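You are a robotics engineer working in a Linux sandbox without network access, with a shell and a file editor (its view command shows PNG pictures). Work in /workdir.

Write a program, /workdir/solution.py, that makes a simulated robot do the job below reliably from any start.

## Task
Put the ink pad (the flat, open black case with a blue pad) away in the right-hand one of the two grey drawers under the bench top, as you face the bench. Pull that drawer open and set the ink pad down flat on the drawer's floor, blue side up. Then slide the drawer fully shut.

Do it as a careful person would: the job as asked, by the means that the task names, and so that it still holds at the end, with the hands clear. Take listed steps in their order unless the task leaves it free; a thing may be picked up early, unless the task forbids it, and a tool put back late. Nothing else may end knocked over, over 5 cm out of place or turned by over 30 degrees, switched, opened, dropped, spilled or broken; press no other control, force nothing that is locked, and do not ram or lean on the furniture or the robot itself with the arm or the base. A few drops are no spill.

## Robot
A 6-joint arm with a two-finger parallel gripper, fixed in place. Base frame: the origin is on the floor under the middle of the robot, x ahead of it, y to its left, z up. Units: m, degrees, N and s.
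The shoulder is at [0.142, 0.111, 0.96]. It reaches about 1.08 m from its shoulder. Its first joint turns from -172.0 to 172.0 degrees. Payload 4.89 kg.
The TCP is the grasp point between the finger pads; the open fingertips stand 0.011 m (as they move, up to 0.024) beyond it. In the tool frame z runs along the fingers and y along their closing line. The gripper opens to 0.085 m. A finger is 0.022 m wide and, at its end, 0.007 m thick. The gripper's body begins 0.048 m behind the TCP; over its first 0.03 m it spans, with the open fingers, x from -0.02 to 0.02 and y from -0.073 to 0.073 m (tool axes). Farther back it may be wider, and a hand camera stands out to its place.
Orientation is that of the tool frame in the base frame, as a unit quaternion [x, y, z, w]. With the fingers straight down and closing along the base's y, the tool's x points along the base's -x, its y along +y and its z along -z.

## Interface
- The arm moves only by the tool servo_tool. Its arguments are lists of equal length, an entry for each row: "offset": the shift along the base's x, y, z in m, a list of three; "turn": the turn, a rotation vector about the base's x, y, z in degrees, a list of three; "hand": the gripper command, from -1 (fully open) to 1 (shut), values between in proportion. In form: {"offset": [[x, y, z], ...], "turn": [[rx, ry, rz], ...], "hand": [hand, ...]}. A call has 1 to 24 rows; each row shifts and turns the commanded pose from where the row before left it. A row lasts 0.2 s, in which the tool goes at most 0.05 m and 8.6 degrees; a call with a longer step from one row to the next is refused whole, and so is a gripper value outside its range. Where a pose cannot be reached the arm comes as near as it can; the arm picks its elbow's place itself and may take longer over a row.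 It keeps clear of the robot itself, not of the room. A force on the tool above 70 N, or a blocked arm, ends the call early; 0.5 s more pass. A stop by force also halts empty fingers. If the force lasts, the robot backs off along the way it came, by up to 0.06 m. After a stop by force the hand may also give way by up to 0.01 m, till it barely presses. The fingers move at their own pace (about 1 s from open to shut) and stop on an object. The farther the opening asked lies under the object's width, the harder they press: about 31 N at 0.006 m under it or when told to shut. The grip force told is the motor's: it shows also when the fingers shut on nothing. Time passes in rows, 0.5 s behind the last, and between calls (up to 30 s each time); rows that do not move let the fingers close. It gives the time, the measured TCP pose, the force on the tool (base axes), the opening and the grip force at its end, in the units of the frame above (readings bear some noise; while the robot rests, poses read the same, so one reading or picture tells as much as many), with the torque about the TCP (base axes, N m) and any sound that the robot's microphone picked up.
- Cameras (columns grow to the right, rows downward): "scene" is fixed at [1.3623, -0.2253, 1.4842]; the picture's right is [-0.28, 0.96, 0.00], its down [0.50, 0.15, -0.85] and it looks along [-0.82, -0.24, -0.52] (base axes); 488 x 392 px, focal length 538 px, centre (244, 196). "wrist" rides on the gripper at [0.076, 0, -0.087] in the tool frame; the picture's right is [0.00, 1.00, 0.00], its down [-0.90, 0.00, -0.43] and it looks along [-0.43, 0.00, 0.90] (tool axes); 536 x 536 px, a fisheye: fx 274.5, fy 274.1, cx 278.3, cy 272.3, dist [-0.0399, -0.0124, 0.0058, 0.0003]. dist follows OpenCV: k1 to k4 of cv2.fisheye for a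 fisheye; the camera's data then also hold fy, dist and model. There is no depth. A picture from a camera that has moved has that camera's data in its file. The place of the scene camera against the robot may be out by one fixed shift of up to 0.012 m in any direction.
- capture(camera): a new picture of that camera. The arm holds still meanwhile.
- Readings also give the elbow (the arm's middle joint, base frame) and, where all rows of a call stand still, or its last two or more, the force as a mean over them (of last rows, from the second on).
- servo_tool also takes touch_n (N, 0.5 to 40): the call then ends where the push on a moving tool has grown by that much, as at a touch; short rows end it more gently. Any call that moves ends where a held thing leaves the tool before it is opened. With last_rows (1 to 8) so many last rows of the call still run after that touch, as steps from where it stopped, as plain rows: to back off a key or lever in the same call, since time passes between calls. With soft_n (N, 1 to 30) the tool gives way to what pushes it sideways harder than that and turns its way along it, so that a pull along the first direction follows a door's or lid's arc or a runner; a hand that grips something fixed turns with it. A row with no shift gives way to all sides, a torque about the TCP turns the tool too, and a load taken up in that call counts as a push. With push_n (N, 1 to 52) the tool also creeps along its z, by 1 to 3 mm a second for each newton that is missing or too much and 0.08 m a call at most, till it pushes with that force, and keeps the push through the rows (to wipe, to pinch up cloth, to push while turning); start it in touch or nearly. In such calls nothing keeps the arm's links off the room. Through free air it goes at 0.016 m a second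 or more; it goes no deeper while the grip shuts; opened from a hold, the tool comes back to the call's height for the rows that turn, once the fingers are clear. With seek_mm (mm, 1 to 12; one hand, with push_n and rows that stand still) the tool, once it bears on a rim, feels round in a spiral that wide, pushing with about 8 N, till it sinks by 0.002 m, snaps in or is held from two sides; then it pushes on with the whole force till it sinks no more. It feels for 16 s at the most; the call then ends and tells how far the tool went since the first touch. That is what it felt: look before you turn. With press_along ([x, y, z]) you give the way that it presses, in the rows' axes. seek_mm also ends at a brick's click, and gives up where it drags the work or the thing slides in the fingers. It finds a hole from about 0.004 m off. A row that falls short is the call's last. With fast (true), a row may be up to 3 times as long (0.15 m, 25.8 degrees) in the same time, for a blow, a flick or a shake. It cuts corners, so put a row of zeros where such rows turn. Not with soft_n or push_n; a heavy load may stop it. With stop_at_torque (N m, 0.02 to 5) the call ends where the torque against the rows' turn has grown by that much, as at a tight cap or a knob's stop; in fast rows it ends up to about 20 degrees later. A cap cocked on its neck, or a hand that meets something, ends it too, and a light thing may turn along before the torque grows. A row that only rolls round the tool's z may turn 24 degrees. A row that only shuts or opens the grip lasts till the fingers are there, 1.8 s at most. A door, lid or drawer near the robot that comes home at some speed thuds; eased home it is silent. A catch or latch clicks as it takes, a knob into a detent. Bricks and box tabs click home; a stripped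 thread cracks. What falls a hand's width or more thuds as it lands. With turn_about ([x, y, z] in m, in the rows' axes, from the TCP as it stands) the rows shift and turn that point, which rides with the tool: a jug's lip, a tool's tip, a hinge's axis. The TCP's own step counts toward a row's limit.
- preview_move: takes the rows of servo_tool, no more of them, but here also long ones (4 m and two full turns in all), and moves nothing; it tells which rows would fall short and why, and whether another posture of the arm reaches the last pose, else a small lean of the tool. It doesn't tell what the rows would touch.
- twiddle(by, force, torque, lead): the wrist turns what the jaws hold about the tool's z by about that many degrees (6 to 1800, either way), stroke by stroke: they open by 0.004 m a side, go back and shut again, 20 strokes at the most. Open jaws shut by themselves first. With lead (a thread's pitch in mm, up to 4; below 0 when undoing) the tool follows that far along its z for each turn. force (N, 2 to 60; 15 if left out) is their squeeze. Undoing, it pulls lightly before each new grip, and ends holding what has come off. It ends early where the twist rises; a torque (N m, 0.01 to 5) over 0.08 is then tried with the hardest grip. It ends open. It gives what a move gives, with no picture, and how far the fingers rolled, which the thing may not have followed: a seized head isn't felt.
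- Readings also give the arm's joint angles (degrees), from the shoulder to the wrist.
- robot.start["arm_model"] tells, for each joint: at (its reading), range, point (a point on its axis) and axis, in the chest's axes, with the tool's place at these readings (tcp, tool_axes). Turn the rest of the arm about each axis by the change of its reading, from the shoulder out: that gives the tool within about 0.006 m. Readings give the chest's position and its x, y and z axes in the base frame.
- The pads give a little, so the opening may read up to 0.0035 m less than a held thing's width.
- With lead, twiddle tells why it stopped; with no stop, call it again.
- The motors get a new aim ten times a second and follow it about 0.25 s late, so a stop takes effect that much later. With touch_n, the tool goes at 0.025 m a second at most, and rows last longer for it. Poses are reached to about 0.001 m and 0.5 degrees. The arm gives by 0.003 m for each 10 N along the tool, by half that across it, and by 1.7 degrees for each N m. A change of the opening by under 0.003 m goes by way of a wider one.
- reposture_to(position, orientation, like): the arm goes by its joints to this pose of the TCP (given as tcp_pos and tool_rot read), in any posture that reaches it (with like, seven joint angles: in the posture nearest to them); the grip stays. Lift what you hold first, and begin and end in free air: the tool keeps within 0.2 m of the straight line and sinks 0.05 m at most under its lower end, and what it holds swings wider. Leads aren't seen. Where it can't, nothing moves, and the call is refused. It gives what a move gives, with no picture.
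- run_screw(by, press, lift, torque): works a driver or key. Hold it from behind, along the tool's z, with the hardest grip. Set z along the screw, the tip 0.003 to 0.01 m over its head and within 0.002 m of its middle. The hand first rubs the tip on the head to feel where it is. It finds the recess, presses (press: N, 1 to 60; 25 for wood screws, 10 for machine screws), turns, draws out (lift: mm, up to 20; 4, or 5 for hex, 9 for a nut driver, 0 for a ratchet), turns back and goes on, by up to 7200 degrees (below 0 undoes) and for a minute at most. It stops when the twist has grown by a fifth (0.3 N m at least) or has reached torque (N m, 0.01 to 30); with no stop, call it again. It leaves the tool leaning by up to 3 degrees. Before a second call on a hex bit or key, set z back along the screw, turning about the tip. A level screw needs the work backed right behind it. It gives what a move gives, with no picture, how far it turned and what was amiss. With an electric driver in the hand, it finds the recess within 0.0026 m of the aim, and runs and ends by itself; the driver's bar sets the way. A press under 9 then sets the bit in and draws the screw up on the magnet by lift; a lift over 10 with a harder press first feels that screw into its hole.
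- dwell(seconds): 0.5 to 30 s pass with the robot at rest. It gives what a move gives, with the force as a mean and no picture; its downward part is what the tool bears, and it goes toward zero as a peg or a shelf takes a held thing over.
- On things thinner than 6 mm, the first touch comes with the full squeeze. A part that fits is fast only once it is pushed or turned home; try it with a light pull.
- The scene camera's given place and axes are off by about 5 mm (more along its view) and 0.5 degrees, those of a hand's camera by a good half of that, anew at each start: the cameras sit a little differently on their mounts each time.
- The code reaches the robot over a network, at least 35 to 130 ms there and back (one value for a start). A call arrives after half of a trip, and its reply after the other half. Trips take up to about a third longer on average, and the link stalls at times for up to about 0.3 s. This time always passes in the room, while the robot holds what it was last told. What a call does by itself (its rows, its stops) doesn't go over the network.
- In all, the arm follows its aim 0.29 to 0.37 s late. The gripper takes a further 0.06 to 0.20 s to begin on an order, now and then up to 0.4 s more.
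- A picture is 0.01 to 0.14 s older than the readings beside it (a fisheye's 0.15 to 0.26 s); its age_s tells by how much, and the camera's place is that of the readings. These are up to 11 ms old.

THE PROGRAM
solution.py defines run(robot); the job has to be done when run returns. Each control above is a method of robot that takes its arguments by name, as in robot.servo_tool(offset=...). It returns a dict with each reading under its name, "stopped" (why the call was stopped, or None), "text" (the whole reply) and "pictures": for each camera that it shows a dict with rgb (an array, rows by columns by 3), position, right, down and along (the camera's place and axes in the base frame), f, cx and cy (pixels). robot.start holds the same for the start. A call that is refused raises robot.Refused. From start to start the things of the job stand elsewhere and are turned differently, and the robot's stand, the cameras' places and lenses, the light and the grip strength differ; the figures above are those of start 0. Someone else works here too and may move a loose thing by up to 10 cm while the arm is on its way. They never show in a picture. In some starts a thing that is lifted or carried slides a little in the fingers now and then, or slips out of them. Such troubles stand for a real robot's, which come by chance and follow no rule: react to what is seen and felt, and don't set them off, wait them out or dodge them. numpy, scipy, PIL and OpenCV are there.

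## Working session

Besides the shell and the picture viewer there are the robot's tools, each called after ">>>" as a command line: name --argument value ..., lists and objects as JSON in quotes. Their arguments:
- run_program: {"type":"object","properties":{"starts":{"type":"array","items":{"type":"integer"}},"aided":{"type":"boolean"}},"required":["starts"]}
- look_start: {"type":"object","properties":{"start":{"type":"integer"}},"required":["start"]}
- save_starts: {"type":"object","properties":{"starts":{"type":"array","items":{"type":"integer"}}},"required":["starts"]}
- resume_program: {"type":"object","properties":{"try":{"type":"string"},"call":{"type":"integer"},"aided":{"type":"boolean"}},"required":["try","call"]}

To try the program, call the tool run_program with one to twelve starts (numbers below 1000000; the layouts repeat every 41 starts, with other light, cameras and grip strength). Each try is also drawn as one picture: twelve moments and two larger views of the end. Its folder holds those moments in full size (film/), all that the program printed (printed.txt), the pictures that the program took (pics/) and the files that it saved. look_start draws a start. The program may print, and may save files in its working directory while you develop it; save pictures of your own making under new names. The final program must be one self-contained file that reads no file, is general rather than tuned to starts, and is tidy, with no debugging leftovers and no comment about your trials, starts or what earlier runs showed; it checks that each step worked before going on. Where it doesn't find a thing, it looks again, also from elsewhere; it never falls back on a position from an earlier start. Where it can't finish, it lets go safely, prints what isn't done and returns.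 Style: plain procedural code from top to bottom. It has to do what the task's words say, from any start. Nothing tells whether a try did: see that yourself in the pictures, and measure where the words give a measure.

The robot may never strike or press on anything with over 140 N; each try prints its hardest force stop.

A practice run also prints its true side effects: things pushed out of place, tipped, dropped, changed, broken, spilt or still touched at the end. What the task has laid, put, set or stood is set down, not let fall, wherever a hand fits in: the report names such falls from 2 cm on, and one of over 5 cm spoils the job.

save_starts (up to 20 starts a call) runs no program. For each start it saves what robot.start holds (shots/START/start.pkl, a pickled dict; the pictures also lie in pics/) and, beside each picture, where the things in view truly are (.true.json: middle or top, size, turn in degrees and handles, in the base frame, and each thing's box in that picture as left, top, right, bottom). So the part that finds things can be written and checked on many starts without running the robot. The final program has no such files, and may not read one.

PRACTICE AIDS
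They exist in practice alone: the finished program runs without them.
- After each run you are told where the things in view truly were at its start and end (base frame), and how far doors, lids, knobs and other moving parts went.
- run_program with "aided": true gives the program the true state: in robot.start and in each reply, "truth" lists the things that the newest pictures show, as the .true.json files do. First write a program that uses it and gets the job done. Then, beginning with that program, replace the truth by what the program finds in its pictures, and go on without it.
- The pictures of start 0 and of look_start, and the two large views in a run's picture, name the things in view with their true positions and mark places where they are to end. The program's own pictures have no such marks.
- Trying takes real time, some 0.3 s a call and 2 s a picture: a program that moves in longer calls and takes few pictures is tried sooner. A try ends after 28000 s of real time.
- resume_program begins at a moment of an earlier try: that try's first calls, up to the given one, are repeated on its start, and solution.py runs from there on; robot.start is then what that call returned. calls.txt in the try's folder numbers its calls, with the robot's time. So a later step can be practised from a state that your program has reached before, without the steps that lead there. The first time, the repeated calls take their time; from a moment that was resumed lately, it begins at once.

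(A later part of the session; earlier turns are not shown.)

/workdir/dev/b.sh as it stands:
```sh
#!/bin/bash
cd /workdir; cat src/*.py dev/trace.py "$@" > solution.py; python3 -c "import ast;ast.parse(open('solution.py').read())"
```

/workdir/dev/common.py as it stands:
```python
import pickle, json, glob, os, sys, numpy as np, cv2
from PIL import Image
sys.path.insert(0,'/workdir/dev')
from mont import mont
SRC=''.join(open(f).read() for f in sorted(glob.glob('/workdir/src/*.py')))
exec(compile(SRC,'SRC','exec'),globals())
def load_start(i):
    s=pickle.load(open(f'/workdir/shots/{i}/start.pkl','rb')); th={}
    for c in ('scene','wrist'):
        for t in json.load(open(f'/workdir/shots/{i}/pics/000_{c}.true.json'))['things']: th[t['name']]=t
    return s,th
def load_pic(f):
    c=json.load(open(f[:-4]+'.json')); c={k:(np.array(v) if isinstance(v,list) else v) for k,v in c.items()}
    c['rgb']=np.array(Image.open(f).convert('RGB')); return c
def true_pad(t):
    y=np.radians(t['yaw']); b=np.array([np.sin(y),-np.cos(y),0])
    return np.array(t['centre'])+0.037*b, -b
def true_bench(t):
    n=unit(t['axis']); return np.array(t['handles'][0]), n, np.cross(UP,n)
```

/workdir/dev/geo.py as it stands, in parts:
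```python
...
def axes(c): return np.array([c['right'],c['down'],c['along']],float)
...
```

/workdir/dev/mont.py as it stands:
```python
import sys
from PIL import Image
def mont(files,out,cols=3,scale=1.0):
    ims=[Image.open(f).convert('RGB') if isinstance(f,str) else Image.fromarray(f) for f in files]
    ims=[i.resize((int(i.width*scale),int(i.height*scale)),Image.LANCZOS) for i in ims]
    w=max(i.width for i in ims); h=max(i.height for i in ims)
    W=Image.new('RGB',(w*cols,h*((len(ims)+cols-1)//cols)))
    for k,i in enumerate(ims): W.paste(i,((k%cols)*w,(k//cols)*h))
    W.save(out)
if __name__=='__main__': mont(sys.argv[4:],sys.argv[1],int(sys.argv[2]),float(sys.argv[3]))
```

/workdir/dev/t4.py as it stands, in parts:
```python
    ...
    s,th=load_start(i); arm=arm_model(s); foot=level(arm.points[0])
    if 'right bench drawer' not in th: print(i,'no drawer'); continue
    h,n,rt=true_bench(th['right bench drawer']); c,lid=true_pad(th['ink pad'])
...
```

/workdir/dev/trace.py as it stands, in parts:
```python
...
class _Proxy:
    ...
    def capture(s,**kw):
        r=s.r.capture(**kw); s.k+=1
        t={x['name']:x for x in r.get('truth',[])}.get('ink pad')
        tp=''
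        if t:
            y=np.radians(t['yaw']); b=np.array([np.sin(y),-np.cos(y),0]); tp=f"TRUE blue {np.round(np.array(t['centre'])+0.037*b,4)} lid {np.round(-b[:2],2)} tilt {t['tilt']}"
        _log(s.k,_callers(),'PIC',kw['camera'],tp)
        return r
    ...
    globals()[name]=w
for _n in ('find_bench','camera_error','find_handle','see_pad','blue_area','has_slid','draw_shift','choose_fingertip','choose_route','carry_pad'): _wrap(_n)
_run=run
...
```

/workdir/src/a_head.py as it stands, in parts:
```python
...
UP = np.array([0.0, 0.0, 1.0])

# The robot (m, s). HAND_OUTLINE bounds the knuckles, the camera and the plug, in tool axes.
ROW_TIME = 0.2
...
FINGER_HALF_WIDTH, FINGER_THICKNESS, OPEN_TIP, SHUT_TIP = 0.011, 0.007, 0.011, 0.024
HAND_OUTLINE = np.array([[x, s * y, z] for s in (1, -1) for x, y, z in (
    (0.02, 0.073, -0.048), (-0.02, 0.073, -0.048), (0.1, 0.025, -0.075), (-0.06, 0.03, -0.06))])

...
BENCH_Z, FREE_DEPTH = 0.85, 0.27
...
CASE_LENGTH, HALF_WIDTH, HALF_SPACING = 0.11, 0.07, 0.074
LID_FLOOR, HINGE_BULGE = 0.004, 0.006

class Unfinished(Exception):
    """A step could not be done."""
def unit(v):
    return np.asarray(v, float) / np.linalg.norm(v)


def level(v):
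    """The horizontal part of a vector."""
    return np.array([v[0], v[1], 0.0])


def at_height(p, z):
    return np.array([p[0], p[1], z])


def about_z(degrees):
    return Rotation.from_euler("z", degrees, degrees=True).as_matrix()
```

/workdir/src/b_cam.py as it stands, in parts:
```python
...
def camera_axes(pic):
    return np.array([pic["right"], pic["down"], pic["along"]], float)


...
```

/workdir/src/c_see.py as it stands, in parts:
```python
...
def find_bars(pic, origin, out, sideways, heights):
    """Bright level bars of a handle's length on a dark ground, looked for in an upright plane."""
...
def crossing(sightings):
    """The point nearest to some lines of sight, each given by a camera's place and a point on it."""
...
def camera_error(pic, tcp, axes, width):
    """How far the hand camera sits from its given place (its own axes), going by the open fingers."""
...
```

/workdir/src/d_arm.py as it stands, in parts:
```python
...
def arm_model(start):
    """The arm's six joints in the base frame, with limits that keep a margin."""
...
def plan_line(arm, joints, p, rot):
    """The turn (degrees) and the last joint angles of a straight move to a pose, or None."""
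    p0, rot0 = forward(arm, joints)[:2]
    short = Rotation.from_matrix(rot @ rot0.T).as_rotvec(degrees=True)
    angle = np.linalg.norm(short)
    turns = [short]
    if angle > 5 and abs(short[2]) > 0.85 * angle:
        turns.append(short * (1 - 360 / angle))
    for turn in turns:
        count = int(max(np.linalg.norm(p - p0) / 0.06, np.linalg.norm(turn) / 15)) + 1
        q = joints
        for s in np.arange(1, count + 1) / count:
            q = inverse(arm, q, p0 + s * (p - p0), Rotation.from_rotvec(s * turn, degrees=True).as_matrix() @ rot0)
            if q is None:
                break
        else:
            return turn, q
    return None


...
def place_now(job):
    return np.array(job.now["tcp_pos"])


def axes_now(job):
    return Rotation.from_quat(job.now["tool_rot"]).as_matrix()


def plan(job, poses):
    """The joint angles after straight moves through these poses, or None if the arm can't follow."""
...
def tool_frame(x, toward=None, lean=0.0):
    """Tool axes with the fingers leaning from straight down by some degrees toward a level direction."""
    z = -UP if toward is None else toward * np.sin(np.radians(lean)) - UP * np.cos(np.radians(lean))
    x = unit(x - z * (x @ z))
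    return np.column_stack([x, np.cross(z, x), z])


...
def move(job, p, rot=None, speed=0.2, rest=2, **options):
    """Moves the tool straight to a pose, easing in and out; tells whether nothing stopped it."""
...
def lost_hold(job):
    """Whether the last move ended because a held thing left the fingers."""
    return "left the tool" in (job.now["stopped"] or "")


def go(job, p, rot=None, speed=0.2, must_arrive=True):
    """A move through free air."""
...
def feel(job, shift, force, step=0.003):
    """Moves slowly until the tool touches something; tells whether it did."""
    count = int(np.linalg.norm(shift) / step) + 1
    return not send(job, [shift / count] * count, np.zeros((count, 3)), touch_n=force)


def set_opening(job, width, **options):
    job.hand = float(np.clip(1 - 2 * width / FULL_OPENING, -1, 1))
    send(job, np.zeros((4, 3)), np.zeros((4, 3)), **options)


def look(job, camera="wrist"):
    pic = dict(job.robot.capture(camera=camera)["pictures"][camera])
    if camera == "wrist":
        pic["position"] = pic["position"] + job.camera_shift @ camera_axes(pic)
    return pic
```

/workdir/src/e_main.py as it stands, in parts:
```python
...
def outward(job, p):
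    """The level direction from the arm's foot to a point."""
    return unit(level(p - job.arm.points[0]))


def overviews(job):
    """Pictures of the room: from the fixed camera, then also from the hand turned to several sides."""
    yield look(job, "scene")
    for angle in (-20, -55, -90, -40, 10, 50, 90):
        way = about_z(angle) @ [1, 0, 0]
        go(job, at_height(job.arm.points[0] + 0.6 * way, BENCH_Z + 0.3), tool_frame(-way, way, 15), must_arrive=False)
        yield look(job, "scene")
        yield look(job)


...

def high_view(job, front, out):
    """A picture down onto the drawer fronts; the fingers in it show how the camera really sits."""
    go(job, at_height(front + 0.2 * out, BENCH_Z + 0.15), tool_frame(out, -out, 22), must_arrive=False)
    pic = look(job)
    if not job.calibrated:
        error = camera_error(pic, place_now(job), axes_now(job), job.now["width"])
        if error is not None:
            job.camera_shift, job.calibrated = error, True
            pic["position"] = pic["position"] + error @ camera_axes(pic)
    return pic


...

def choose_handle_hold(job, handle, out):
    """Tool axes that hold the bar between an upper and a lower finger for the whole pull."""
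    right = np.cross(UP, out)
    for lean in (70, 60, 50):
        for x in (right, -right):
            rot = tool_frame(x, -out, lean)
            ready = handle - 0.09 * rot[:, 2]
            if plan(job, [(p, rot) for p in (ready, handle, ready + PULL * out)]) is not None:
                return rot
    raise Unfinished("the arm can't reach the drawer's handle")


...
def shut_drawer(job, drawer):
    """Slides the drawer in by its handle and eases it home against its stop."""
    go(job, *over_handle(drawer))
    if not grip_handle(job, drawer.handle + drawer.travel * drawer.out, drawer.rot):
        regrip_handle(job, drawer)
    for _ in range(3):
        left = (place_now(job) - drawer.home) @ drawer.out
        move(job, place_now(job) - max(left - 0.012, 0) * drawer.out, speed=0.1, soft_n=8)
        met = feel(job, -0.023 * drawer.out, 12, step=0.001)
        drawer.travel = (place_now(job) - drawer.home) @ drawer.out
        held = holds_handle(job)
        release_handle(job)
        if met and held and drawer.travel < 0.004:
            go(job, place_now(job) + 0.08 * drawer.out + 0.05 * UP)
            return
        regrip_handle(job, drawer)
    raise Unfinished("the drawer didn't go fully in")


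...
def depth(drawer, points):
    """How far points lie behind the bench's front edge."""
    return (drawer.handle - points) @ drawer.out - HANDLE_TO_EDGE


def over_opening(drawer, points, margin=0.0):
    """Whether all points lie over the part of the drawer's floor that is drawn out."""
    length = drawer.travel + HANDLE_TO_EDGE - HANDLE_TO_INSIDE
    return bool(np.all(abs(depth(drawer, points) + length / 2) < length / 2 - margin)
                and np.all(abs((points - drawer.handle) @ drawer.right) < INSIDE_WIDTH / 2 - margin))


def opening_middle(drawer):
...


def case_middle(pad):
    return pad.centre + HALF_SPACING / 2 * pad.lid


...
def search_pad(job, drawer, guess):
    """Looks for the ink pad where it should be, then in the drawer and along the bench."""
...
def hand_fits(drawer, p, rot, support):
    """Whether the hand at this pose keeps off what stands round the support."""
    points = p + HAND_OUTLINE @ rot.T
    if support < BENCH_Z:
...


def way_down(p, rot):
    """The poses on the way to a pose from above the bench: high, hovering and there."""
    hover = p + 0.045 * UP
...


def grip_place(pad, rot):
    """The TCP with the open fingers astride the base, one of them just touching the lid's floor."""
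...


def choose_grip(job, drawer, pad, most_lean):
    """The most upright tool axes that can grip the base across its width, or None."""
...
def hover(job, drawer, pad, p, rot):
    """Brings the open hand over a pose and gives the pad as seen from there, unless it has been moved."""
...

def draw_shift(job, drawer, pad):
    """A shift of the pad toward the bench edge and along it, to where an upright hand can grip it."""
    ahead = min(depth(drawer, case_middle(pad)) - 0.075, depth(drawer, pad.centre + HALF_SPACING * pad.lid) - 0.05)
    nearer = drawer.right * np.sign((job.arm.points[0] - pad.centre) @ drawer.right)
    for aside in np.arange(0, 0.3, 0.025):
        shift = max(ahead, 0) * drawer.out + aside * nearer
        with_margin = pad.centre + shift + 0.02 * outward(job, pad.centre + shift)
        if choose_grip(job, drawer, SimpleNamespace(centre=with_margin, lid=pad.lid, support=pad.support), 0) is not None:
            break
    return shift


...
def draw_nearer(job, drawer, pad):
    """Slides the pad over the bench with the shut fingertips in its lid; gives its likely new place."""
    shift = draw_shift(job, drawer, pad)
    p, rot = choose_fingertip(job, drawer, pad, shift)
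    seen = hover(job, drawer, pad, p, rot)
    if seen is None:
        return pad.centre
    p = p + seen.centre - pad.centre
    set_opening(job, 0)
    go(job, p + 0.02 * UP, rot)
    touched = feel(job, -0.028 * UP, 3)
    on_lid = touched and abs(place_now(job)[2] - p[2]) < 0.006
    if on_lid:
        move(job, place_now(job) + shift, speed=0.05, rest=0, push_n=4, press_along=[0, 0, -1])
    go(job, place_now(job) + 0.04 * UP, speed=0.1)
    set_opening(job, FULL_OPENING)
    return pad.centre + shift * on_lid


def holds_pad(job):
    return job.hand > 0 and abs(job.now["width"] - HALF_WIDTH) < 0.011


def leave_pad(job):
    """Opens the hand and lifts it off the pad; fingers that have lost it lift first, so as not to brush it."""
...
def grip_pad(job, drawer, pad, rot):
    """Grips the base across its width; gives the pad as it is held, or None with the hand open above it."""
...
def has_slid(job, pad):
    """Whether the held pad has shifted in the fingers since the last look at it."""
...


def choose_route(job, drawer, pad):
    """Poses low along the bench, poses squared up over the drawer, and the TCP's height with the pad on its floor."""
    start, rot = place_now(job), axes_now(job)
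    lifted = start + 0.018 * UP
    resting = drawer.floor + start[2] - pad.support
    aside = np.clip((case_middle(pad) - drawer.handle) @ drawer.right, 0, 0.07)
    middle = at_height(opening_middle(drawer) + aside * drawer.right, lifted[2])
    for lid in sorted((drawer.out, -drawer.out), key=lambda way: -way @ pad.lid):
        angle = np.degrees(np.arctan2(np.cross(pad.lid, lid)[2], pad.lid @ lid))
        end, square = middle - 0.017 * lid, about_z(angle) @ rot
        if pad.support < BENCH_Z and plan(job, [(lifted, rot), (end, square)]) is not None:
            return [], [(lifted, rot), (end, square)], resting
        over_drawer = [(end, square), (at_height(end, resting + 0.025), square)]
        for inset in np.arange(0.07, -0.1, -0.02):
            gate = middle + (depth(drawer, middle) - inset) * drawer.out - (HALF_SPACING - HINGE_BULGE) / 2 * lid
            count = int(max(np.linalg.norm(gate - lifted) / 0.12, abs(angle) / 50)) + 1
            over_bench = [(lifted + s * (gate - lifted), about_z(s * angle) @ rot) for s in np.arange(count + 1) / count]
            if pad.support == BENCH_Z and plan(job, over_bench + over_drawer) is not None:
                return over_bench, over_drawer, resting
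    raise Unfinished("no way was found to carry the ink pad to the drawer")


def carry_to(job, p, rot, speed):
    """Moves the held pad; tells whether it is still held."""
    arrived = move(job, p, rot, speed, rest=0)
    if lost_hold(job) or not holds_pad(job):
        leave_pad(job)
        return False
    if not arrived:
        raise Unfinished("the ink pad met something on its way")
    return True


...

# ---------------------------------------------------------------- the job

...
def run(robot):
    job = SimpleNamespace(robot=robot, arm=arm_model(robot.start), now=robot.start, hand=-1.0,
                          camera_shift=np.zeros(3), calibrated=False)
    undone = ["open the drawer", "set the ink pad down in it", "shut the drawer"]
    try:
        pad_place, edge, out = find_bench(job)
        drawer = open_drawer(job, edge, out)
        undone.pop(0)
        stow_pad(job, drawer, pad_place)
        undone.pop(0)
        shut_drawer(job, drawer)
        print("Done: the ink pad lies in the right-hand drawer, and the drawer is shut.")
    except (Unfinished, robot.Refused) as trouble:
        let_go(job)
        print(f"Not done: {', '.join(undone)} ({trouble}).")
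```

```bash
cd /workdir; python3 dev/sum.py 017; sed -n '/carry_pad False/,/shut_drawer/p' runs/017_start12/trace.txt | cut -c1-180 | head -40; python3 dev/mont.py dev/v.png 3 1.0 $(ls runs/016_start36/pics/*wrist.png | tail -5 | head -3)
```

```text
017_start12 w0.0096 h z0.8645 w0.076 carry:False h z0.6677 w0.0759 down0.6715/w0.0759 carry:True w0.0096 |  blue [0.6782 0.0128 0.661 ] lid [-0.71  0.71] tilt 0
017_start35 w0.0096 h z0.8645 w0.0762 carry:False h h z0.6678 w0.0759 down0.6717/w0.0759 carry:True w0.0099 |  blue [ 0.61  -0.481  0.661] lid [ 0. -1.] tilt 0
   = carry_pad False (0.10s)
34 go<rise t 66.2 [0.6791, 0.0161, 0.9285] F [-0.4, -0.0, 0.0] w 0.0851 J [-11, 21, 96, 117, 89, -56]  
35 go<look_at t 69.0 [0.5787, 0.0107, 1.0009] F [-0.1, -0.1, -0.2] w 0.0851 J [-15, 0, 114, 124, 87, -16]  
36 look_at<search_pad PIC wrist TRUE blue [0.6796 0.0113 0.661 ] lid [-0.72  0.69] tilt 0
   = see_pad namespace(centre=array([0.6805, 0.0116, 0.6688]), lid=array([-0.7226, 0.6913, -0. ]), support=np.float64(0.6543091850508251), score=np.float64(0.4627277797949418)) (0.
37 go<hover t 72.0 [0.6769, 0.0143, 0.9293] F [-0.1, -0.0, -0.3] w 0.0851 J [-11, 21, 96, 118, 90, -57]  
38 go<hover t 74.8 [0.6776, 0.0134, 0.7161] F [0.2, -0.2, -0.1] w 0.0851 J [-11, 41, 104, 145, 89, -57]  
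39 hover<grip_pad PIC wrist TRUE blue [0.6796 0.0113 0.661 ] lid [-0.72  0.69] tilt 0
   = see_pad namespace(centre=array([0.6793, 0.0126, 0.6688]), lid=array([-0.7238, 0.6901, -0. ]), support=np.float64(0.6543091850508251), score=np.float64(0.5031505912193533)) (0.
40 go<grip_pad t 77.1 [0.678, 0.0143, 0.6892] F [-0.2, -0.3, -0.1] w 0.0851 J [-11, 44, 103, 148, 90, -57]  
41 feel<grip_pad t 79.7 [0.6787, 0.0137, 0.6677] F [1.0, -0.6, 1.6] w 0.0851 J [-11, 46, 103, 150, 90, -57] stopped in row 10: the force on the tool changed by as much  
42 grip_pad<stow_pad t 81.1 [0.6784, 0.0143, 0.6698] F [-0.6, 0.7, 0.4] w 0.0851 J [-11, 46, 103, 150, 90, -57]  
43 set_opening<grip_pad t 83.2 [0.6791, 0.014, 0.6716] F [-0.7, 0.2, 3.8] w 0.0759 J [-11, 46, 103, 149, 90, -57]  
44 grip_pad<stow_pad PIC wrist TRUE blue [0.6806 0.0113 0.661 ] lid [-0.72  0.69] tilt 0
   = see_pad namespace(centre=array([0.6798, 0.0117, 0.6688]), lid=array([-0.7236, 0.6903, -0. ]), support=np.float64(0.6543091850508251), score=np.float64(0.5191784294263975)) (0.
   = blue_area 28371.0 (0.01s)
   = choose_route 0 (0.01s)
45 carry_to<carry_to t 84.8 [0.679, 0.0139, 0.688] F [0.3, 0.0, -0.9] w 0.0759 J [-11, 44, 103, 148, 90, -57]  
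46 carry_to<carry_to t 86.2 [0.6768, 0.0151, 0.6894] F [0.6, -0.1, -0.7] w 0.0759 J [-11, 44, 104, 148, 90, -56]  
47 feel<set_down t 88.2 [0.677, 0.0152, 0.6715] F [-0.1, 0.7, 2.6] w 0.0759 J [-11, 46, 103, 150, 90, -56] stopped in row 7: the force on the tool changed by as much a 
48 set_opening<leave_pad t 90.3 [0.6769, 0.0152, 0.6715] F [0.1, -0.0, 0.1] w 0.0851 J [-11, 46, 103, 150, 90, -56]  
49 go<leave_pad t 92.5 [0.6762, 0.015, 0.7117] F [0.3, -0.1, -0.0] w 0.0851 J [-11, 41, 104, 145, 90, -56]  
   = carry_pad True (0.02s)
50 go<rise t 95.3 [0.6776, 0.0156, 0.9308] F [-0.0, -0.1, -0.0] w 0.0851 J [-11, 21, 96, 117, 90, -56]  
51 go<look_at t 98.1 [0.5758, 0.0124, 0.9981] F [-0.1, -0.1, -0.0] w 0.0851 J [-15, 0, 114, 124, 87, -16]  
52 look_at<search_pad PIC wrist TRUE blue [0.6782 0.0128 0.661 ] lid [-0.71  0.71] tilt 0
   = see_pad namespace(centre=array([0.679 , 0.0127, 0.6688]), lid=array([-0.714 , 0.7001, -0. ]), support=np.float64(0.6543091850508251), score=np.float64(0.46295692371536534)) (0
53 go<shut_drawer t 101.1 [0.5756, 0.2148, 0.932] F [0.1, 0.4, -0.0] w 0.0851 J [8, 14, 106, 120, 90, -35]  
```

View /workdir/dev/v.png

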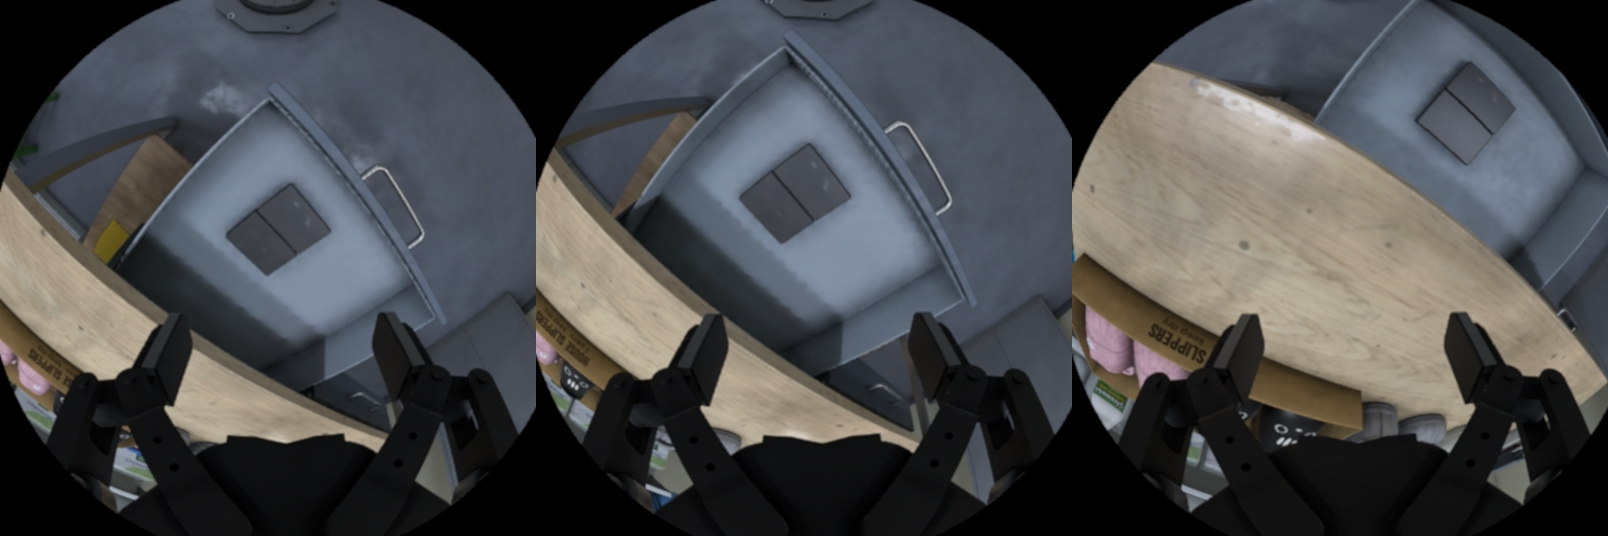

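```bash
cd /workdir; cat > dev/acc.py <<'E'
import sys,glob,re,os
import numpy as np
E=[];H=[];S=[]
num=lambda s:np.array([float(x) for x in re.findall(r'-?\d+\.?\d*(?:e-?\d+)?',s)])
for pat in sys.argv[1:]:
  for d in glob.glob(f'/workdir/runs/{pat}_*'):
    L=open(d+'/trace.txt').read().split('\n'); home=None
    for k,l in enumerate(L):
        if 'TRUE' in l:
            b=num(l.split('blue')[1].split(']')[0]); lid=np.r_[num(l.split('lid')[1].split(']')[0]),0]
        if ' feel<grip_pad' in l:
            p=num(l.split('[')[1].split(']')[0]); e=p-b-0.003*lid
            E.append((round(1000*e@lid,1),round(1000*e@np.cross(lid,[0,0,1]),1),os.path.basename(d)))
        if 'set_opening<grip_handle' in l and float(l.split(' w ')[1].split()[0])<0.03 and home is None: home=num(l.split('[')[1].split(']')[0]); H.append(round(home[2],4))
        if ' feel<shut_drawer' in l:
            p=num(l.split('[')[1].split(']')[0]); q=num(L[k-1].split('[')[1].split(']')[0]); w=(q-p)/np.linalg.norm(q-p); S.append((round(1000*(p-home)@w,1),round(1000*np.linalg.norm(q-p),1),'thud' in l))
E.sort(); a=np.array([e[:2] for e in E]); print(len(E),'mean',a.mean(0),'sd',a.std(0),E[:3],E[-3:])
print('shut',sorted(S)[:4],sorted(S)[-4:],[s for s in S if s[2]],np.mean([s[1] for s in S]))
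E
python3 dev/acc.py 012 013 015 016; grep -h -B1 thud runs/016_*/trace.txt | cut -c1-170
```

```text
56 mean [1.11428571 0.36964286] sd [0.9262884  0.92426025] [(np.float64(-1.5), np.float64(1.4), '013_start15'), (np.float64(-0.9), np.float64(2.2), '013_start14'), (np.float64(-0.6), np.float64(1.2), '012_start34')] [(np.float64(2.6), np.float64(-0.3), '016_start32'), (np.float64(3.0), np.float64(-1.4), '013_start9'), (np.float64(3.6), np.float64(-0.4), '012_start8')]
shut [(np.float64(-2.1), np.float64(13.2), False), (np.float64(-2.1), np.float64(16.8), False), (np.float64(-1.9), np.float64(14.2), False), (np.float64(-1.7), np.float64(15.6), False)] [(np.float64(1.2), np.float64(11.4), False), (np.float64(1.8), np.float64(8.9), False), (np.float64(1.9), np.float64(8.8), False), (np.float64(2.8), np.float64(8.7), False)] [(np.float64(0.2), np.float64(13.1), True), (np.float64(-0.5), np.float64(14.3), True), (np.float64(0.9), np.float64(12.1), True), (np.float64(-0.2), np.float64(13.3), True), (np.float64(-0.7), np.float64(14.2), True)] 12.827906976744186
52 shut_drawer<run t 100.4 [0.6112, -0.5515, 0.733] F [0.7, 2.5, 4.2] w 0.0097 J [-42, 73, 80, 215, 134, -69]  
53 feel<shut_drawer t 105.1 [0.6114, -0.5657, 0.7329] F [-0.1, 1.5, 0.5] w 0.0097 J [-43, 74, 78, 214, 133, -70] stopped in row 20: the force on the tool changed by as mu
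--
58 shut_drawer<run t 119.1 [0.6096, -0.6033, 0.7331] F [-1.4, 2.3, 3.1] w 0.0094 J [-45, 75, 73, 212, 131, -71]  
59 feel<shut_drawer t 123.2 [0.6099, -0.6154, 0.7332] F [-1.7, 0.9, 2.3] w 0.0094 J [-46, 76, 72, 212, 130, -72] stopped in row 18: the force on the tool changed by as mu
--
58 shut_drawer<run t 118.8 [0.9274, 0.0055, 0.7331] F [-3.2, -0.1, 0.5] w 0.0096 J [2, 80, 60, 202, 134, -69]  
59 feel<shut_drawer t 123.4 [0.9369, -0.0038, 0.7331] F [-0.9, 0.3, -0.3] w 0.0096 J [1, 81, 58, 201, 133, -70] stopped in row 20: the force on the tool changed by as muc
```

```bash
cd /workdir; python3 - <<'E'
s=open('src/a_head.py').read()
s=s.replace('''# The robot (m, s). HAND_OUTLINE bounds the knuckles, the camera and the plug, in tool axes.''','''# The robot (m, s). HAND_OUTLINE bounds the knuckles, camera, plug and wrist, in tool axes.''')
s=s.replace('''(0.1, 0.025, -0.075), (-0.06, 0.03, -0.06))])''','''(0.1, 0.025, -0.075), (-0.06, 0.03, -0.06),
    (0.045, 0.045, -0.2), (-0.045, 0.045, -0.2))])''')
s=s.replace("LID_FLOOR, HINGE_BULGE = 0.004, 0.006","LID_FLOOR, HINGE_BULGE = 0.004, 0.004")
open('src/a_head.py','w').write(s)

s=open('src/d_arm.py').read()
a=s.index("def look(")
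s=s[:a]+'''def look(job, camera="wrist"):
    """A new picture. The hand camera's place is corrected by where it sees the open fingers."""
    pic = dict(job.robot.capture(camera=camera)["pictures"][camera])
    if camera == "wrist":
        if job.camera_shift is None and job.hand == -1:
            job.camera_shift = camera_error(pic, place_now(job), axes_now(job), job.now["width"])
        if job.camera_shift is not None:
            pic["position"] = pic["position"] + job.camera_shift @ camera_axes(pic)
    return pic
'''
open('src/d_arm.py','w').write(s)

s=open('src/e_main.py').read()
a=s.index("def high_view("); b=s.index("def choose_handle_hold(")
s=s[:a]+'''def look_from(job, p, rot):
    """A picture from a pose, or None if the arm can't get there."""
    if plan(job, [(p, rot)]) is None:
        return None
    go(job, p, rot, must_arrive=False)
    return look(job)


def find_handle(job, front, out, is_wanted):
    """The middle of a handle near a point of the drawer fronts, from a high and a low view."""
    right = np.cross(UP, out)
    for aside, back in ((0, 0), (-0.15, 0.03), (0.15, -0.03), (-0.3, 0), (0.3, 0)):
        spot = at_height(front + aside * right + back * out, BENCH_Z)
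        high = look_from(job, spot + 0.2 * out + 0.15 * UP, tool_frame(out, -out, 22))
        if high is None:
            continue
        for bar in find_bars(high, spot + 0.02 * out, out, (-0.9, 0.7), (-0.27, -0.02)):
            if not is_wanted(high, bar):
                continue
            low = look_from(job, at_height(bar + 0.2 * out, BENCH_Z - 0.03), tool_frame(out, -out, 50))
            for again in find_bars(low, bar, out, (-0.25, 0.25), (-0.1, 0.1)) if low else []:
                handle = crossing([(high["position"], bar), (low["position"], again)])
                apart = np.linalg.norm(np.cross(handle - again, unit(again - low["position"])))
                if apart < 0.008 and abs((handle - bar) @ out) < 0.09:
                    return handle
    raise Unfinished("the drawer's handle wasn't seen")


'''+s[b:]
s=s.replace("0.6 * way, BENCH_Z + 0.3)","0.55 * way, BENCH_Z + 0.3)")
s=s.replace("drawer.travel < 0.004","drawer.travel < 0.006")
s=s.replace("camera_shift=np.zeros(3), calibrated=False)","camera_shift=None)")

a=s.index("def draw_shift("); b=s.index("def holds_pad(")
s=s[:a]+'''def choose_shift(job, drawer, pad):
    """A shift of the pad, over the bench or the drawer's floor, to where an upright hand can grip it."""
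    if pad.support < BENCH_Z:
        return level(opening_middle(drawer) - case_middle(pad))
    lid = pad.centre + HALF_SPACING * pad.lid
    ahead = min(depth(drawer, case_middle(pad)) - 0.075, depth(drawer, lid) - 0.05)
    for aside in np.arange(0, 0.3, 0.025):
        shift = ahead * drawer.out + aside * robot_side(job, drawer)
        farther = pad.centre + shift + 0.02 * outward(job, pad.centre + shift)
        if choose_grip(job, drawer, SimpleNamespace(centre=farther, lid=pad.lid, support=BENCH_Z), 0) is not None:
            break
    return shift


def choose_fingertip(job, drawer, pad, shift):
    """A pose with the shut fingertips on the lid's floor from which the arm can make the shift, or None."""
    way = outward(job, pad.centre)
    along = np.cross(pad.lid, UP)
    spots = [pad.centre + (HALF_SPACING + a) * pad.lid + b * along for a in (-0.015, 0.015) for b in (-0.03, 0, 0.03)]
    if pad.support == BENCH_Z:
        spots = [spot for spot in spots if depth(drawer, spot) > 0.02]
    tips = np.array([[a * FINGER_HALF_WIDTH, b * FINGER_THICKNESS, SHUT_TIP] for a in (1, -1) for b in (1, -1)])
    for lean in (0, 8, 16, 24, 32, 40, 48):
        for spot in sorted(spots, key=lambda s: -s @ shift)[:3]:
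            for spin in (0, 45, -45, 90, -90, 150, -150):
                rot = tool_frame(-way, way, lean) @ about_z(spin)
                corners = tips @ rot.T
                p = at_height(spot - corners.mean(0), pad.support + LID_FLOOR - corners[:, 2].min())
                if not all(hand_fits(drawer, q, rot, pad.support) for q in (p, p + shift)):
                    continue
                if plan(job, way_down(p + 0.005 * way, rot) + [(p + shift, rot)]) is not None:
                    return p, rot
    return None


def slide_pad(job, drawer, pad):
    """Slides the pad to a handier place with the shut fingertips in its lid; gives its likely place, or None."""
    shift = choose_shift(job, drawer, pad)
    pose = choose_fingertip(job, drawer, pad, shift)
    if pose is None:
        return None
    seen = hover(job, drawer, pad, *pose)
    if seen is None:
        return pad.centre
    p = pose[0] + seen.centre - pad.centre
    set_opening(job, 0)
    go(job, p + 0.02 * UP, pose[1])
    on_lid = feel(job, -0.028 * UP, 3) and abs(place_now(job)[2] - p[2]) < 0.006
    if on_lid:
        move(job, place_now(job) + shift, speed=0.05, rest=0, push_n=4, press_along=[0, 0, -1])
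    leave_pad(job)
    return pad.centre + shift * on_lid


'''+s[b:]
s=s.replace('''def case_middle(pad):''','''def robot_side(job, drawer):
    """The way along the bench from the drawer toward the robot."""
    return drawer.right * np.sign((job.arm.points[0] - drawer.handle) @ drawer.right)


def case_middle(pad):''')
a=s.index("def choose_route("); b=s.index("def carry_to(")
s=s[:a]+'''def choose_route(job, drawer, pad):
    """Poses low along the bench, poses squared up over the drawer, and the TCP's height with the pad on its floor."""
    start, rot = place_now(job), axes_now(job)
    lifted = start + 0.018 * UP
    resting = drawer.floor + start[2] - pad.support
    side = robot_side(job, drawer)
    middle = at_height(opening_middle(drawer), lifted[2])
    lies_aside = np.clip((case_middle(pad) - middle) @ side, -0.07, 0.13)
    for inset, aside in [(i, a) for i in (0.07, 0.05, 0.0) for a in np.linspace(lies_aside, 0.14, 4)]:
        for lid in sorted((side, -side), key=lambda way: -way @ pad.lid):
            angle = np.degrees(np.arctan2(np.cross(pad.lid, lid)[2], pad.lid @ lid))
            square = about_z(angle) @ rot
            hand = HAND_OUTLINE @ square.T @ drawer.out
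            held_at = middle - (HALF_SPACING - HINGE_BULGE) / 2 * lid
            end = held_at + min(aside, 0.07) * side - (hand.max() + hand.min()) / 2 * drawer.out
            if pad.support < BENCH_Z:
                over_bench, over_drawer = [], [(lifted, rot), (end, square)]
            else:
                gate = held_at + aside * side + (depth(drawer, middle) - inset) * drawer.out
                count = int(max(np.linalg.norm(gate - lifted) / 0.12, abs(angle) / 50)) + 1
                over_bench = [(lifted + s * (gate - lifted), about_z(s * angle) @ rot)
                              for s in np.linspace(0, 1, count + 1) if s < 1 or inset > 0]
                over_drawer = [(gate, square)] * (inset == 0) + [(end, square), (at_height(end, resting + 0.025), square)]
            if plan(job, over_bench + over_drawer) is not None:
                return over_bench, over_drawer, resting
    raise Unfinished("no way was found to carry the ink pad to the drawer")


'''+s[b:]
a=s.index("def carry_to("); b=s.index("# ---------------------------------------------------------------- the job")
s=s[:a]+'''def still_held(job):
    """Whether the pad is still in the fingers; if not, the hand is taken clear and opened."""
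    if holds_pad(job) and not lost_hold(job):
        return True
    print("The ink pad slipped out of the fingers.")
    leave_pad(job)
    return False


def carry_to(job, p, rot, speed):
    """Moves the held pad; tells whether it is still held."""
    if not move(job, p, rot, speed, rest=0) and not lost_hold(job):
        raise Unfinished("the ink pad met something on its way")
    return still_held(job)


def set_down(job, height):
    """Lowers the held pad until it rests, and lets go; tells whether it was held till then."""
    met = feel(job, (height - 0.015 - place_now(job)[2]) * UP, 3, step=0.004)
    if not still_held(job):
        return False
    if not met:
        raise Unfinished("nothing was felt under the ink pad")
    leave_pad(job)
    return True


def carry_pad(job, drawer, pad):
    """Takes the held pad into the drawer, or back onto the bench if it slides; tells if it was set down inside."""
    over_bench, over_drawer, resting = choose_route(job, drawer, pad)
    start_z = place_now(job)[2]
    to_middle = (case_middle(pad) - place_now(job)) @ axes_now(job)
    refuge = None
    for p, rot in over_bench:
        if not carry_to(job, p, rot, 0.15):
            return False
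        if refuge is None or depth(drawer, p + rot @ to_middle) > 0.045:
            refuge = (p, rot)
        if has_slid(job, pad):
            print("The ink pad slid in the fingers and is set down for a new grip.")
            if refuge[0] is p or carry_to(job, *refuge, 0.15):
                set_down(job, start_z)
            return False
    return all(carry_to(job, p, rot, 0.22) for p, rot in over_drawer) and set_down(job, resting)


def stow_pad(job, drawer, guess):
    """Brings the ink pad onto the drawer's floor and sees it lie there; tells whether the hand set it down."""
    laid, slides = False, 0
    for _ in range(16):
        pad = search_pad(job, drawer, guess)
        inside = pad.support < BENCH_Z
        if inside and laid:
            return True
        guess, laid = pad.centre, False
        rot = choose_grip(job, drawer, pad, 8 if slides < 2 else 24)
        if rot is None:
            guess = slide_pad(job, drawer, pad)
            slides += 1
            if guess is None and inside:
                return False
            if guess is None:
                raise Unfinished("the ink pad lies out of the arm's reach")
            continue
        pad = grip_pad(job, drawer, pad, rot)
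        if pad:
            laid = carry_pad(job, drawer, pad)
            guess = place_now(job)
    raise Unfinished("the ink pad couldn't be gripped and carried")


'''+s[b:]
s=s.replace('''        stow_pad(job, drawer, pad_place)
''','''        if not stow_pad(job, drawer, pad_place):
            print("Not done: setting the ink pad down by hand; it lies flat where it fell in the drawer.")
''')
s=s.replace('print("Done: the ink pad lies in the right-hand drawer, and the drawer is shut.")','print("The ink pad lies in the right-hand drawer, and the drawer is shut.")')
open('src/e_main.py','w').write(s)
E
sed -i "s/'draw_shift'/'choose_shift'/" dev/trace.py; sed -i "s/= draw_shift/= choose_shift/" dev/sum.py
cat > dev/t5.py <<'E'
from common import *
import time, collections
rng=np.random.default_rng(int(sys.argv[1]) if len(sys.argv)>1 else 0)
res=collections.Counter()
for i in range(41):
    s,th=load_start(i)
    if 'right bench drawer' not in th: continue
    arm=arm_model(s); h,n,rt=true_bench(th['right bench drawer']); c,lid=true_pad(th['ink pad'])
    for rep in range(4):
        job=SimpleNamespace(arm=arm,now=dict(s))
        def put(poses):
            q=plan(job,poses); assert q is not None,(i,poses)
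            j=np.zeros(7); j[arm.real]=q; job.now.update({'joint angles':j,'tcp_pos':poses[-1][0],'tool_rot':Rotation.from_matrix(poses[-1][1]).as_quat()})
        def lookat(spot):
            way=outward(job,spot); reach=min((spot-arm.points[0])@way-0.1,0.86)
            put([(at_height(arm.points[0]+reach*way,1.0),tool_frame(-way,way,10))])
        dr=SimpleNamespace(handle=h,out=n,right=rt,floor=0.653,travel=0.319)
        pad=SimpleNamespace(centre=at_height(c,0.8645),lid=lid,support=BENCH_Z)
        if rep in (1,2):
            while True:
                pad.centre=at_height(c,0.8645)+about_z(rng.uniform(0,360))@[0.1,0,0]
                if 0.04<depth(dr,case_middle(pad))<0.19: break
        if rep==3:
            pad.lid=about_z(rng.uniform(0,360))@[1,0,0]; pad.support=0.653
            while True:
                pad.centre=at_height(opening_middle(dr)+n*rng.uniform(-.15,.15)+rt*rng.uniform(-.2,.2),0.6675)
                al=np.cross(pad.lid,UP)
                if over_opening(dr,np.array([case_middle(pad)+a*0.072*pad.lid+b*0.055*al for a in (1,-1) for b in (1,-1)])): break
        ev=[]; t=time.process_time()
        for k in range(4):
            lookat(pad.centre); rot=choose_grip(job,dr,pad,8 if k<2 else 24)
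            if rot is not None: break
            sh=choose_shift(job,dr,pad); pose=choose_fingertip(job,dr,pad,sh)
            if pose is None: ev.append('NOTIP'); break
            ev.append('slide%d'%round(np.degrees(np.arccos(-pose[1][2,2])))); pad.centre=pad.centre+sh
        if rot is not None:
            put(way_down(grip_place(pad,rot)+0.004*UP,rot))
            try:
                ob,od,rest=choose_route(job,dr,pad)
                end=at_height(od[-1][0],rest)
                ev.append('ok' if hand_fits(dr,end,od[-1][1],0.653) else 'NOFIT')
                if ob:
                    tm=(case_middle(pad)-place_now(job))@axes_now(job); g=ob[-1][0]+ob[-1][1]@tm
                    if len(od)>2: ev.append('GATE0')
                    elif depth(dr,g)<0.06: ev.append('gate5')
            except Unfinished: ev.append('NOROUTE')
        res[(min(rep,1)+(rep==3),)+tuple(ev)]+=1
        t=time.process_time()-t
        if t>4 or any(e.isupper() for e in ev): print(i,rep,ev,round(t,1),'r',round(np.linalg.norm(level(pad.centre-arm.points[0])),3))
for k in sorted(res): print(k,res[k])
E
cd dev; time python3 t5.py
```

```text
18 1 ['slide24', 'ok'] 4.1 r 0.87
19 1 ['slide40', 'ok'] 5.2 r 0.857
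20 1 ['slide24', 'ok'] 4.5 r 0.852
27 0 ['slide16', 'ok'] 4.0 r 0.869
27 1 ['slide24', 'ok'] 5.1 r 0.869
30 0 ['slide24', 'ok'] 4.5 r 0.867
30 1 ['slide32', 'ok'] 5.5 r 0.862
30 2 ['slide32', 'ok'] 5.8 r 0.866
40 1 ['slide24', 'ok'] 4.2 r 0.866
(0, 'ok') 28
(0, 'slide0', 'ok') 5
(0, 'slide16', 'ok') 4
(0, 'slide24', 'ok') 3
(0, 'slide8', 'ok') 1
(1, 'ok') 58
(1, 'slide0', 'ok') 3
(1, 'slide16', 'ok') 5
(1, 'slide24', 'ok') 6
(1, 'slide32', 'ok') 2
(1, 'slide40', 'ok') 2
(1, 'slide8', 'ok') 6
(2, 'ok') 34
(2, 'slide0', 'ok') 7
real	1m51.180s
user	1m49.279s
sys	0m0.198s
```

```bash
cd /workdir; python3 - <<'E'
s=open('src/e_main.py').read()
a=s.index("def choose_route("); b=s.index("def still_held(")
s=s[:a]+'''def choose_route(job, drawer, pad):
    """Poses low over the bench, poses squared up over the drawer, and the TCP's height with the pad on its floor."""
    start, rot = place_now(job), axes_now(job)
    lifted = start + 0.018 * UP
    resting = drawer.floor + start[2] - pad.support
    side = robot_side(job, drawer)
    middle = at_height(opening_middle(drawer), lifted[2])
    for aside in np.arange(np.clip((case_middle(pad) - middle) @ side, -0.07, 0.11), 0.3, 0.03):
        for lid in sorted((side, -side), key=lambda way: -way @ pad.lid):
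            angle = np.degrees(np.arctan2(np.cross(pad.lid, lid)[2], pad.lid @ lid))
            square = about_z(angle) @ rot
            hand = HAND_OUTLINE @ square.T @ drawer.out
            centred = middle - (HALF_SPACING - HINGE_BULGE) / 2 * lid
            end = centred + min(aside, 0.07) * side - (hand.max() + hand.min()) / 2 * drawer.out
            if pad.support < BENCH_Z:
                over_bench, over_drawer = [], [(lifted, rot), (end, square)]
            else:
                brink = centred + aside * side + (depth(drawer, middle) - 0.07) * drawer.out
                legs = int(max(np.linalg.norm(brink - lifted) / 0.12, abs(angle) / 50)) + 1
                over_bench = [(lifted + s * (brink - lifted), about_z(s * angle) @ rot) for s in np.linspace(0, 1, legs + 1)]
                over_drawer = [(end, square), (at_height(end, resting + 0.025), square)]
            if plan(job, over_bench + over_drawer) is not None:
                return over_bench, over_drawer, resting
    raise Unfinished("no way was found to carry the ink pad to the drawer")


'''+s[b:]
a=s.index("    to_middle = (case"); b=s.index("    return all(carry_to")
s=s[:a]+'''    for p, rot in over_bench:
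        if not carry_to(job, p, rot, 0.15):
            return False
        if has_slid(job, pad):
            print("The ink pad slid in the fingers and is set down for a new grip.")
            set_down(job, start_z)
            return False
'''+s[b:]
s=s.replace('"""Takes the held pad into the drawer, or back onto the bench if it slides; tells if it was set down inside."""','"""Takes the held pad into the drawer, or back onto the bench if it slides there; tells if it was set down inside."""')
open('src/e_main.py','w').write(s)
E
dev/b.sh
```

```text
(no output)
```

>>> run_program --starts '[36,27,8,20,23,33,41,42,59,63,75,81]' --aided true

```text
start 36: the program ran to its end; ended at 127 s after 66 calls; force stops 0; side effects: none; picture: runs/018_start36/film.png
truly, at the start (base frame, m): right bench drawer middle [1.014, -0.149, 0.691], slid to 0.0 (shut 0.0, open 0.38); ink pad middle [0.93, -0.202, 0.858], turned -152.0 degrees
truly, at the end (base frame, m): right bench drawer middle [1.014, -0.149, 0.691], slid to -0.0 (shut 0.0, open 0.38)
truly, parts that move: right bench drawer slides from 0 (shut) to 380 (open) mm: 0 at the start, 0 to 318.4 on the way, -0 at the end
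The ink pad slipped out of the fingers.
The ink pad lies in the right-hand drawer, and the drawer is shut.

start 27: the program ran to its end; ended at 125 s after 61 calls; force stops 0; side effects: none; picture: runs/018_start27/film.png
truly, at the start (base frame, m): right bench drawer middle [1.085, -0.149, 0.691], slid to 0.0 (shut 0.0, open 0.38); ink pad middle [1.025, -0.182, 0.858], turned 136.0 degrees
truly, at the end (base frame, m): right bench drawer middle [1.085, -0.149, 0.691], slid to 0.0 (shut 0.0, open 0.38)
truly, parts that move: right bench drawer slides from 0 (shut) to 380 (open) mm: 0 at the start, 0 to 318.2 on the way, 0 at the end
The ink pad lies in the right-hand drawer, and the drawer is shut.

start 8: the program ran to its end; ended at 86 s after 51 calls; force stops 0; side effects: ink pad tipped; ink pad was dropped, not set down; ink pad was let fall 20 cm into its place; picture: runs/018_start8/film.png
truly, at the start (base frame, m): right bench drawer middle [0.979, -0.184, 0.691], slid to 0.0 (shut 0.0, open 0.38); ink pad middle [0.815, -0.238, 0.858], turned -4.0 degrees
truly, at the end (base frame, m): right bench drawer middle [0.753, 0.041, 0.691], slid to 0.3188 (shut 0.0, open 0.38); ink pad middle [0.753, -0.082, 0.661], turned 115.0 degrees; right bench drawer inside top [0.816, -0.022, 0.653], turned -135.0 degrees
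truly, parts that move: right bench drawer slides from 0 (shut) to 380 (open) mm: 0 at the start, 0 to 318.8 on the way, 318.8 at the end
The ink pad slipped out of the fingers.
Not done: set the ink pad down in it, shut the drawer (the ink pad wasn't seen lying blue side up on the bench or in the drawer).

start 20: the program ran to its end; ended at 115 s after 56 calls; force stops 0; side effects: none; picture: runs/018_start20/film.png
truly, at the start (base frame, m): right bench drawer middle [0.561, -0.822, 0.691], slid to 0.0 (shut 0.0, open 0.38); ink pad middle [0.489, -0.797, 0.858], turned -118.0 degrees
truly, at the end (base frame, m): right bench drawer middle [0.561, -0.822, 0.691], slid to 0.0 (shut 0.0, open 0.38)
truly, parts that move: right bench drawer slides from 0 (shut) to 380 (open) mm: 0 at the start, 0 to 318.6 on the way, 0 at the end
The ink pad lies in the right-hand drawer, and the drawer is shut.

start 23: the program ran to its end; ended at 100 s after 50 calls; force stops 0; side effects: none; picture: runs/018_start23/film.png
truly, at the start (base frame, m): right bench drawer middle [1.049, -0.184, 0.691], slid to 0.0 (shut 0.0, open 0.38); ink pad middle [0.943, -0.229, 0.858], turned 179.0 degrees
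truly, at the end (base frame, m): right bench drawer middle [1.049, -0.184, 0.691], slid to 0.0 (shut 0.0, open 0.38)
truly, parts that move: right bench drawer slides from 0 (shut) to 380 (open) mm: 0 at the start, 0 to 318.5 on the way, 0 at the end
The ink pad lies in the right-hand drawer, and the drawer is shut.

start 33: the program ran to its end; ended at 126 s after 64 calls; force stops 0; side effects: none; picture: runs/018_start33/film.png
truly, at the start (base frame, m): right bench drawer middle [0.622, -0.589, 0.691], slid to 0.0 (shut 0.0, open 0.38); ink pad middle [0.567, -0.618, 0.858], turned -145.0 degrees
truly, at the end (base frame, m): right bench drawer middle [0.622, -0.589, 0.691], slid to 0.0 (shut 0.0, open 0.38)
truly, parts that move: right bench drawer slides from 0 (shut) to 380 (open) mm: 0 at the start, 0 to 318.5 on the way, 0 at the end
The ink pad lies in the right-hand drawer, and the drawer is shut.

start 41: the program ran to its end; ended at 131 s after 63 calls; force stops 0; side effects: none; picture: runs/018_start41/film.png
truly, at the start (base frame, m): right bench drawer middle [0.611, -0.873, 0.691], slid to 0.0 (shut 0.0, open 0.38); ink pad middle [0.52, -0.8, 0.858], turned 9.0 degrees
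truly, at the end (base frame, m): right bench drawer middle [0.611, -0.873, 0.691], slid to -0.0 (shut 0.0, open 0.38)
truly, parts that move: right bench drawer slides from 0 (shut) to 380 (open) mm: 0 at the start, 0 to 318.9 on the way, -0 at the end
The ink pad lies in the right-hand drawer, and the drawer is shut.

start 42: the program ran to its end; ended at 153 s after 80 calls; force stops 0; side effects: none; picture: runs/018_start42/film.png
truly, at the start (base frame, m): right bench drawer middle [0.661, -0.822, 0.691], slid to 0.0 (shut 0.0, open 0.38); ink pad middle [0.514, -0.771, 0.858], turned -1.0 degrees
truly, at the end (base frame, m): right bench drawer middle [0.661, -0.822, 0.691], slid to 0.0 (shut 0.0, open 0.38)
truly, parts that move: right bench drawer slides from 0 (shut) to 380 (open) mm: 0 at the start, 0 to 320.2 on the way, 0 at the end
The ink pad slipped out of the fingers.
The ink pad lies in the right-hand drawer, and the drawer is shut.

start 59: the program ran to its end; ended at 130 s after 61 calls; force stops 0; side effects: none; picture: runs/018_start59/film.png
truly, at the start (base frame, m): right bench drawer middle [0.611, -0.872, 0.691], slid to 0.0 (shut 0.0, open 0.38); ink pad middle [0.534, -0.841, 0.858], turned -94.0 degrees
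truly, at the end (base frame, m): right bench drawer middle [0.611, -0.872, 0.691], slid to 0.0 (shut 0.0, open 0.38)
truly, parts that move: right bench drawer slides from 0 (shut) to 380 (open) mm: 0 at the start, 0 to 318.3 on the way, 0 at the end
The ink pad lies in the right-hand drawer, and the drawer is shut.

start 63: the program ran to its end; ended at 126 s after 64 calls; force stops 0; side effects: none; picture: runs/018_start63/film.png
truly, at the start (base frame, m): right bench drawer middle [0.661, -0.823, 0.691], slid to 0.0 (shut 0.0, open 0.38); ink pad middle [0.552, -0.779, 0.858], turned -36.0 degrees
truly, at the end (base frame, m): right bench drawer middle [0.661, -0.823, 0.691], slid to 0.0 (shut 0.0, open 0.38)
truly, parts that move: right bench drawer slides from 0 (shut) to 380 (open) mm: 0 at the start, 0 to 318.7 on the way, 0 at the end
The ink pad lies in the right-hand drawer, and the drawer is shut.

start 75: the program ran to its end; ended at 104 s after 52 calls; force stops 0; side effects: none; picture: runs/018_start75/film.png
truly, at the start (base frame, m): right bench drawer middle [1.014, -0.361, 0.691], slid to 0.0 (shut 0.0, open 0.38); ink pad middle [0.872, -0.333, 0.858], turned -153.0 degrees
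truly, at the end (base frame, m): right bench drawer middle [1.014, -0.361, 0.691], slid to 0.0 (shut 0.0, open 0.38)
truly, parts that move: right bench drawer slides from 0 (shut) to 380 (open) mm: 0 at the start, 0 to 319.5 on the way, 0 at the end
The ink pad lies in the right-hand drawer, and the drawer is shut.

start 81: the program ran to its end; ended at 165 s after 76 calls; force stops 0; side effects: none; picture: runs/018_start81/film.png
truly, at the start (base frame, m): right bench drawer middle [0.661, -0.872, 0.691], slid to 0.0 (shut 0.0, open 0.38); ink pad middle [0.518, -0.851, 0.858], turned 176.0 degrees
truly, at the end (base frame, m): right bench drawer middle [0.661, -0.872, 0.691], slid to 0.0 (shut 0.0, open 0.38)
truly, parts that move: right bench drawer slides from 0 (shut) to 380 (open) mm: 0 at the start, 0 to 319 on the way, 0 at the end
The ink pad lies in the right-hand drawer, and the drawer is shut.
```

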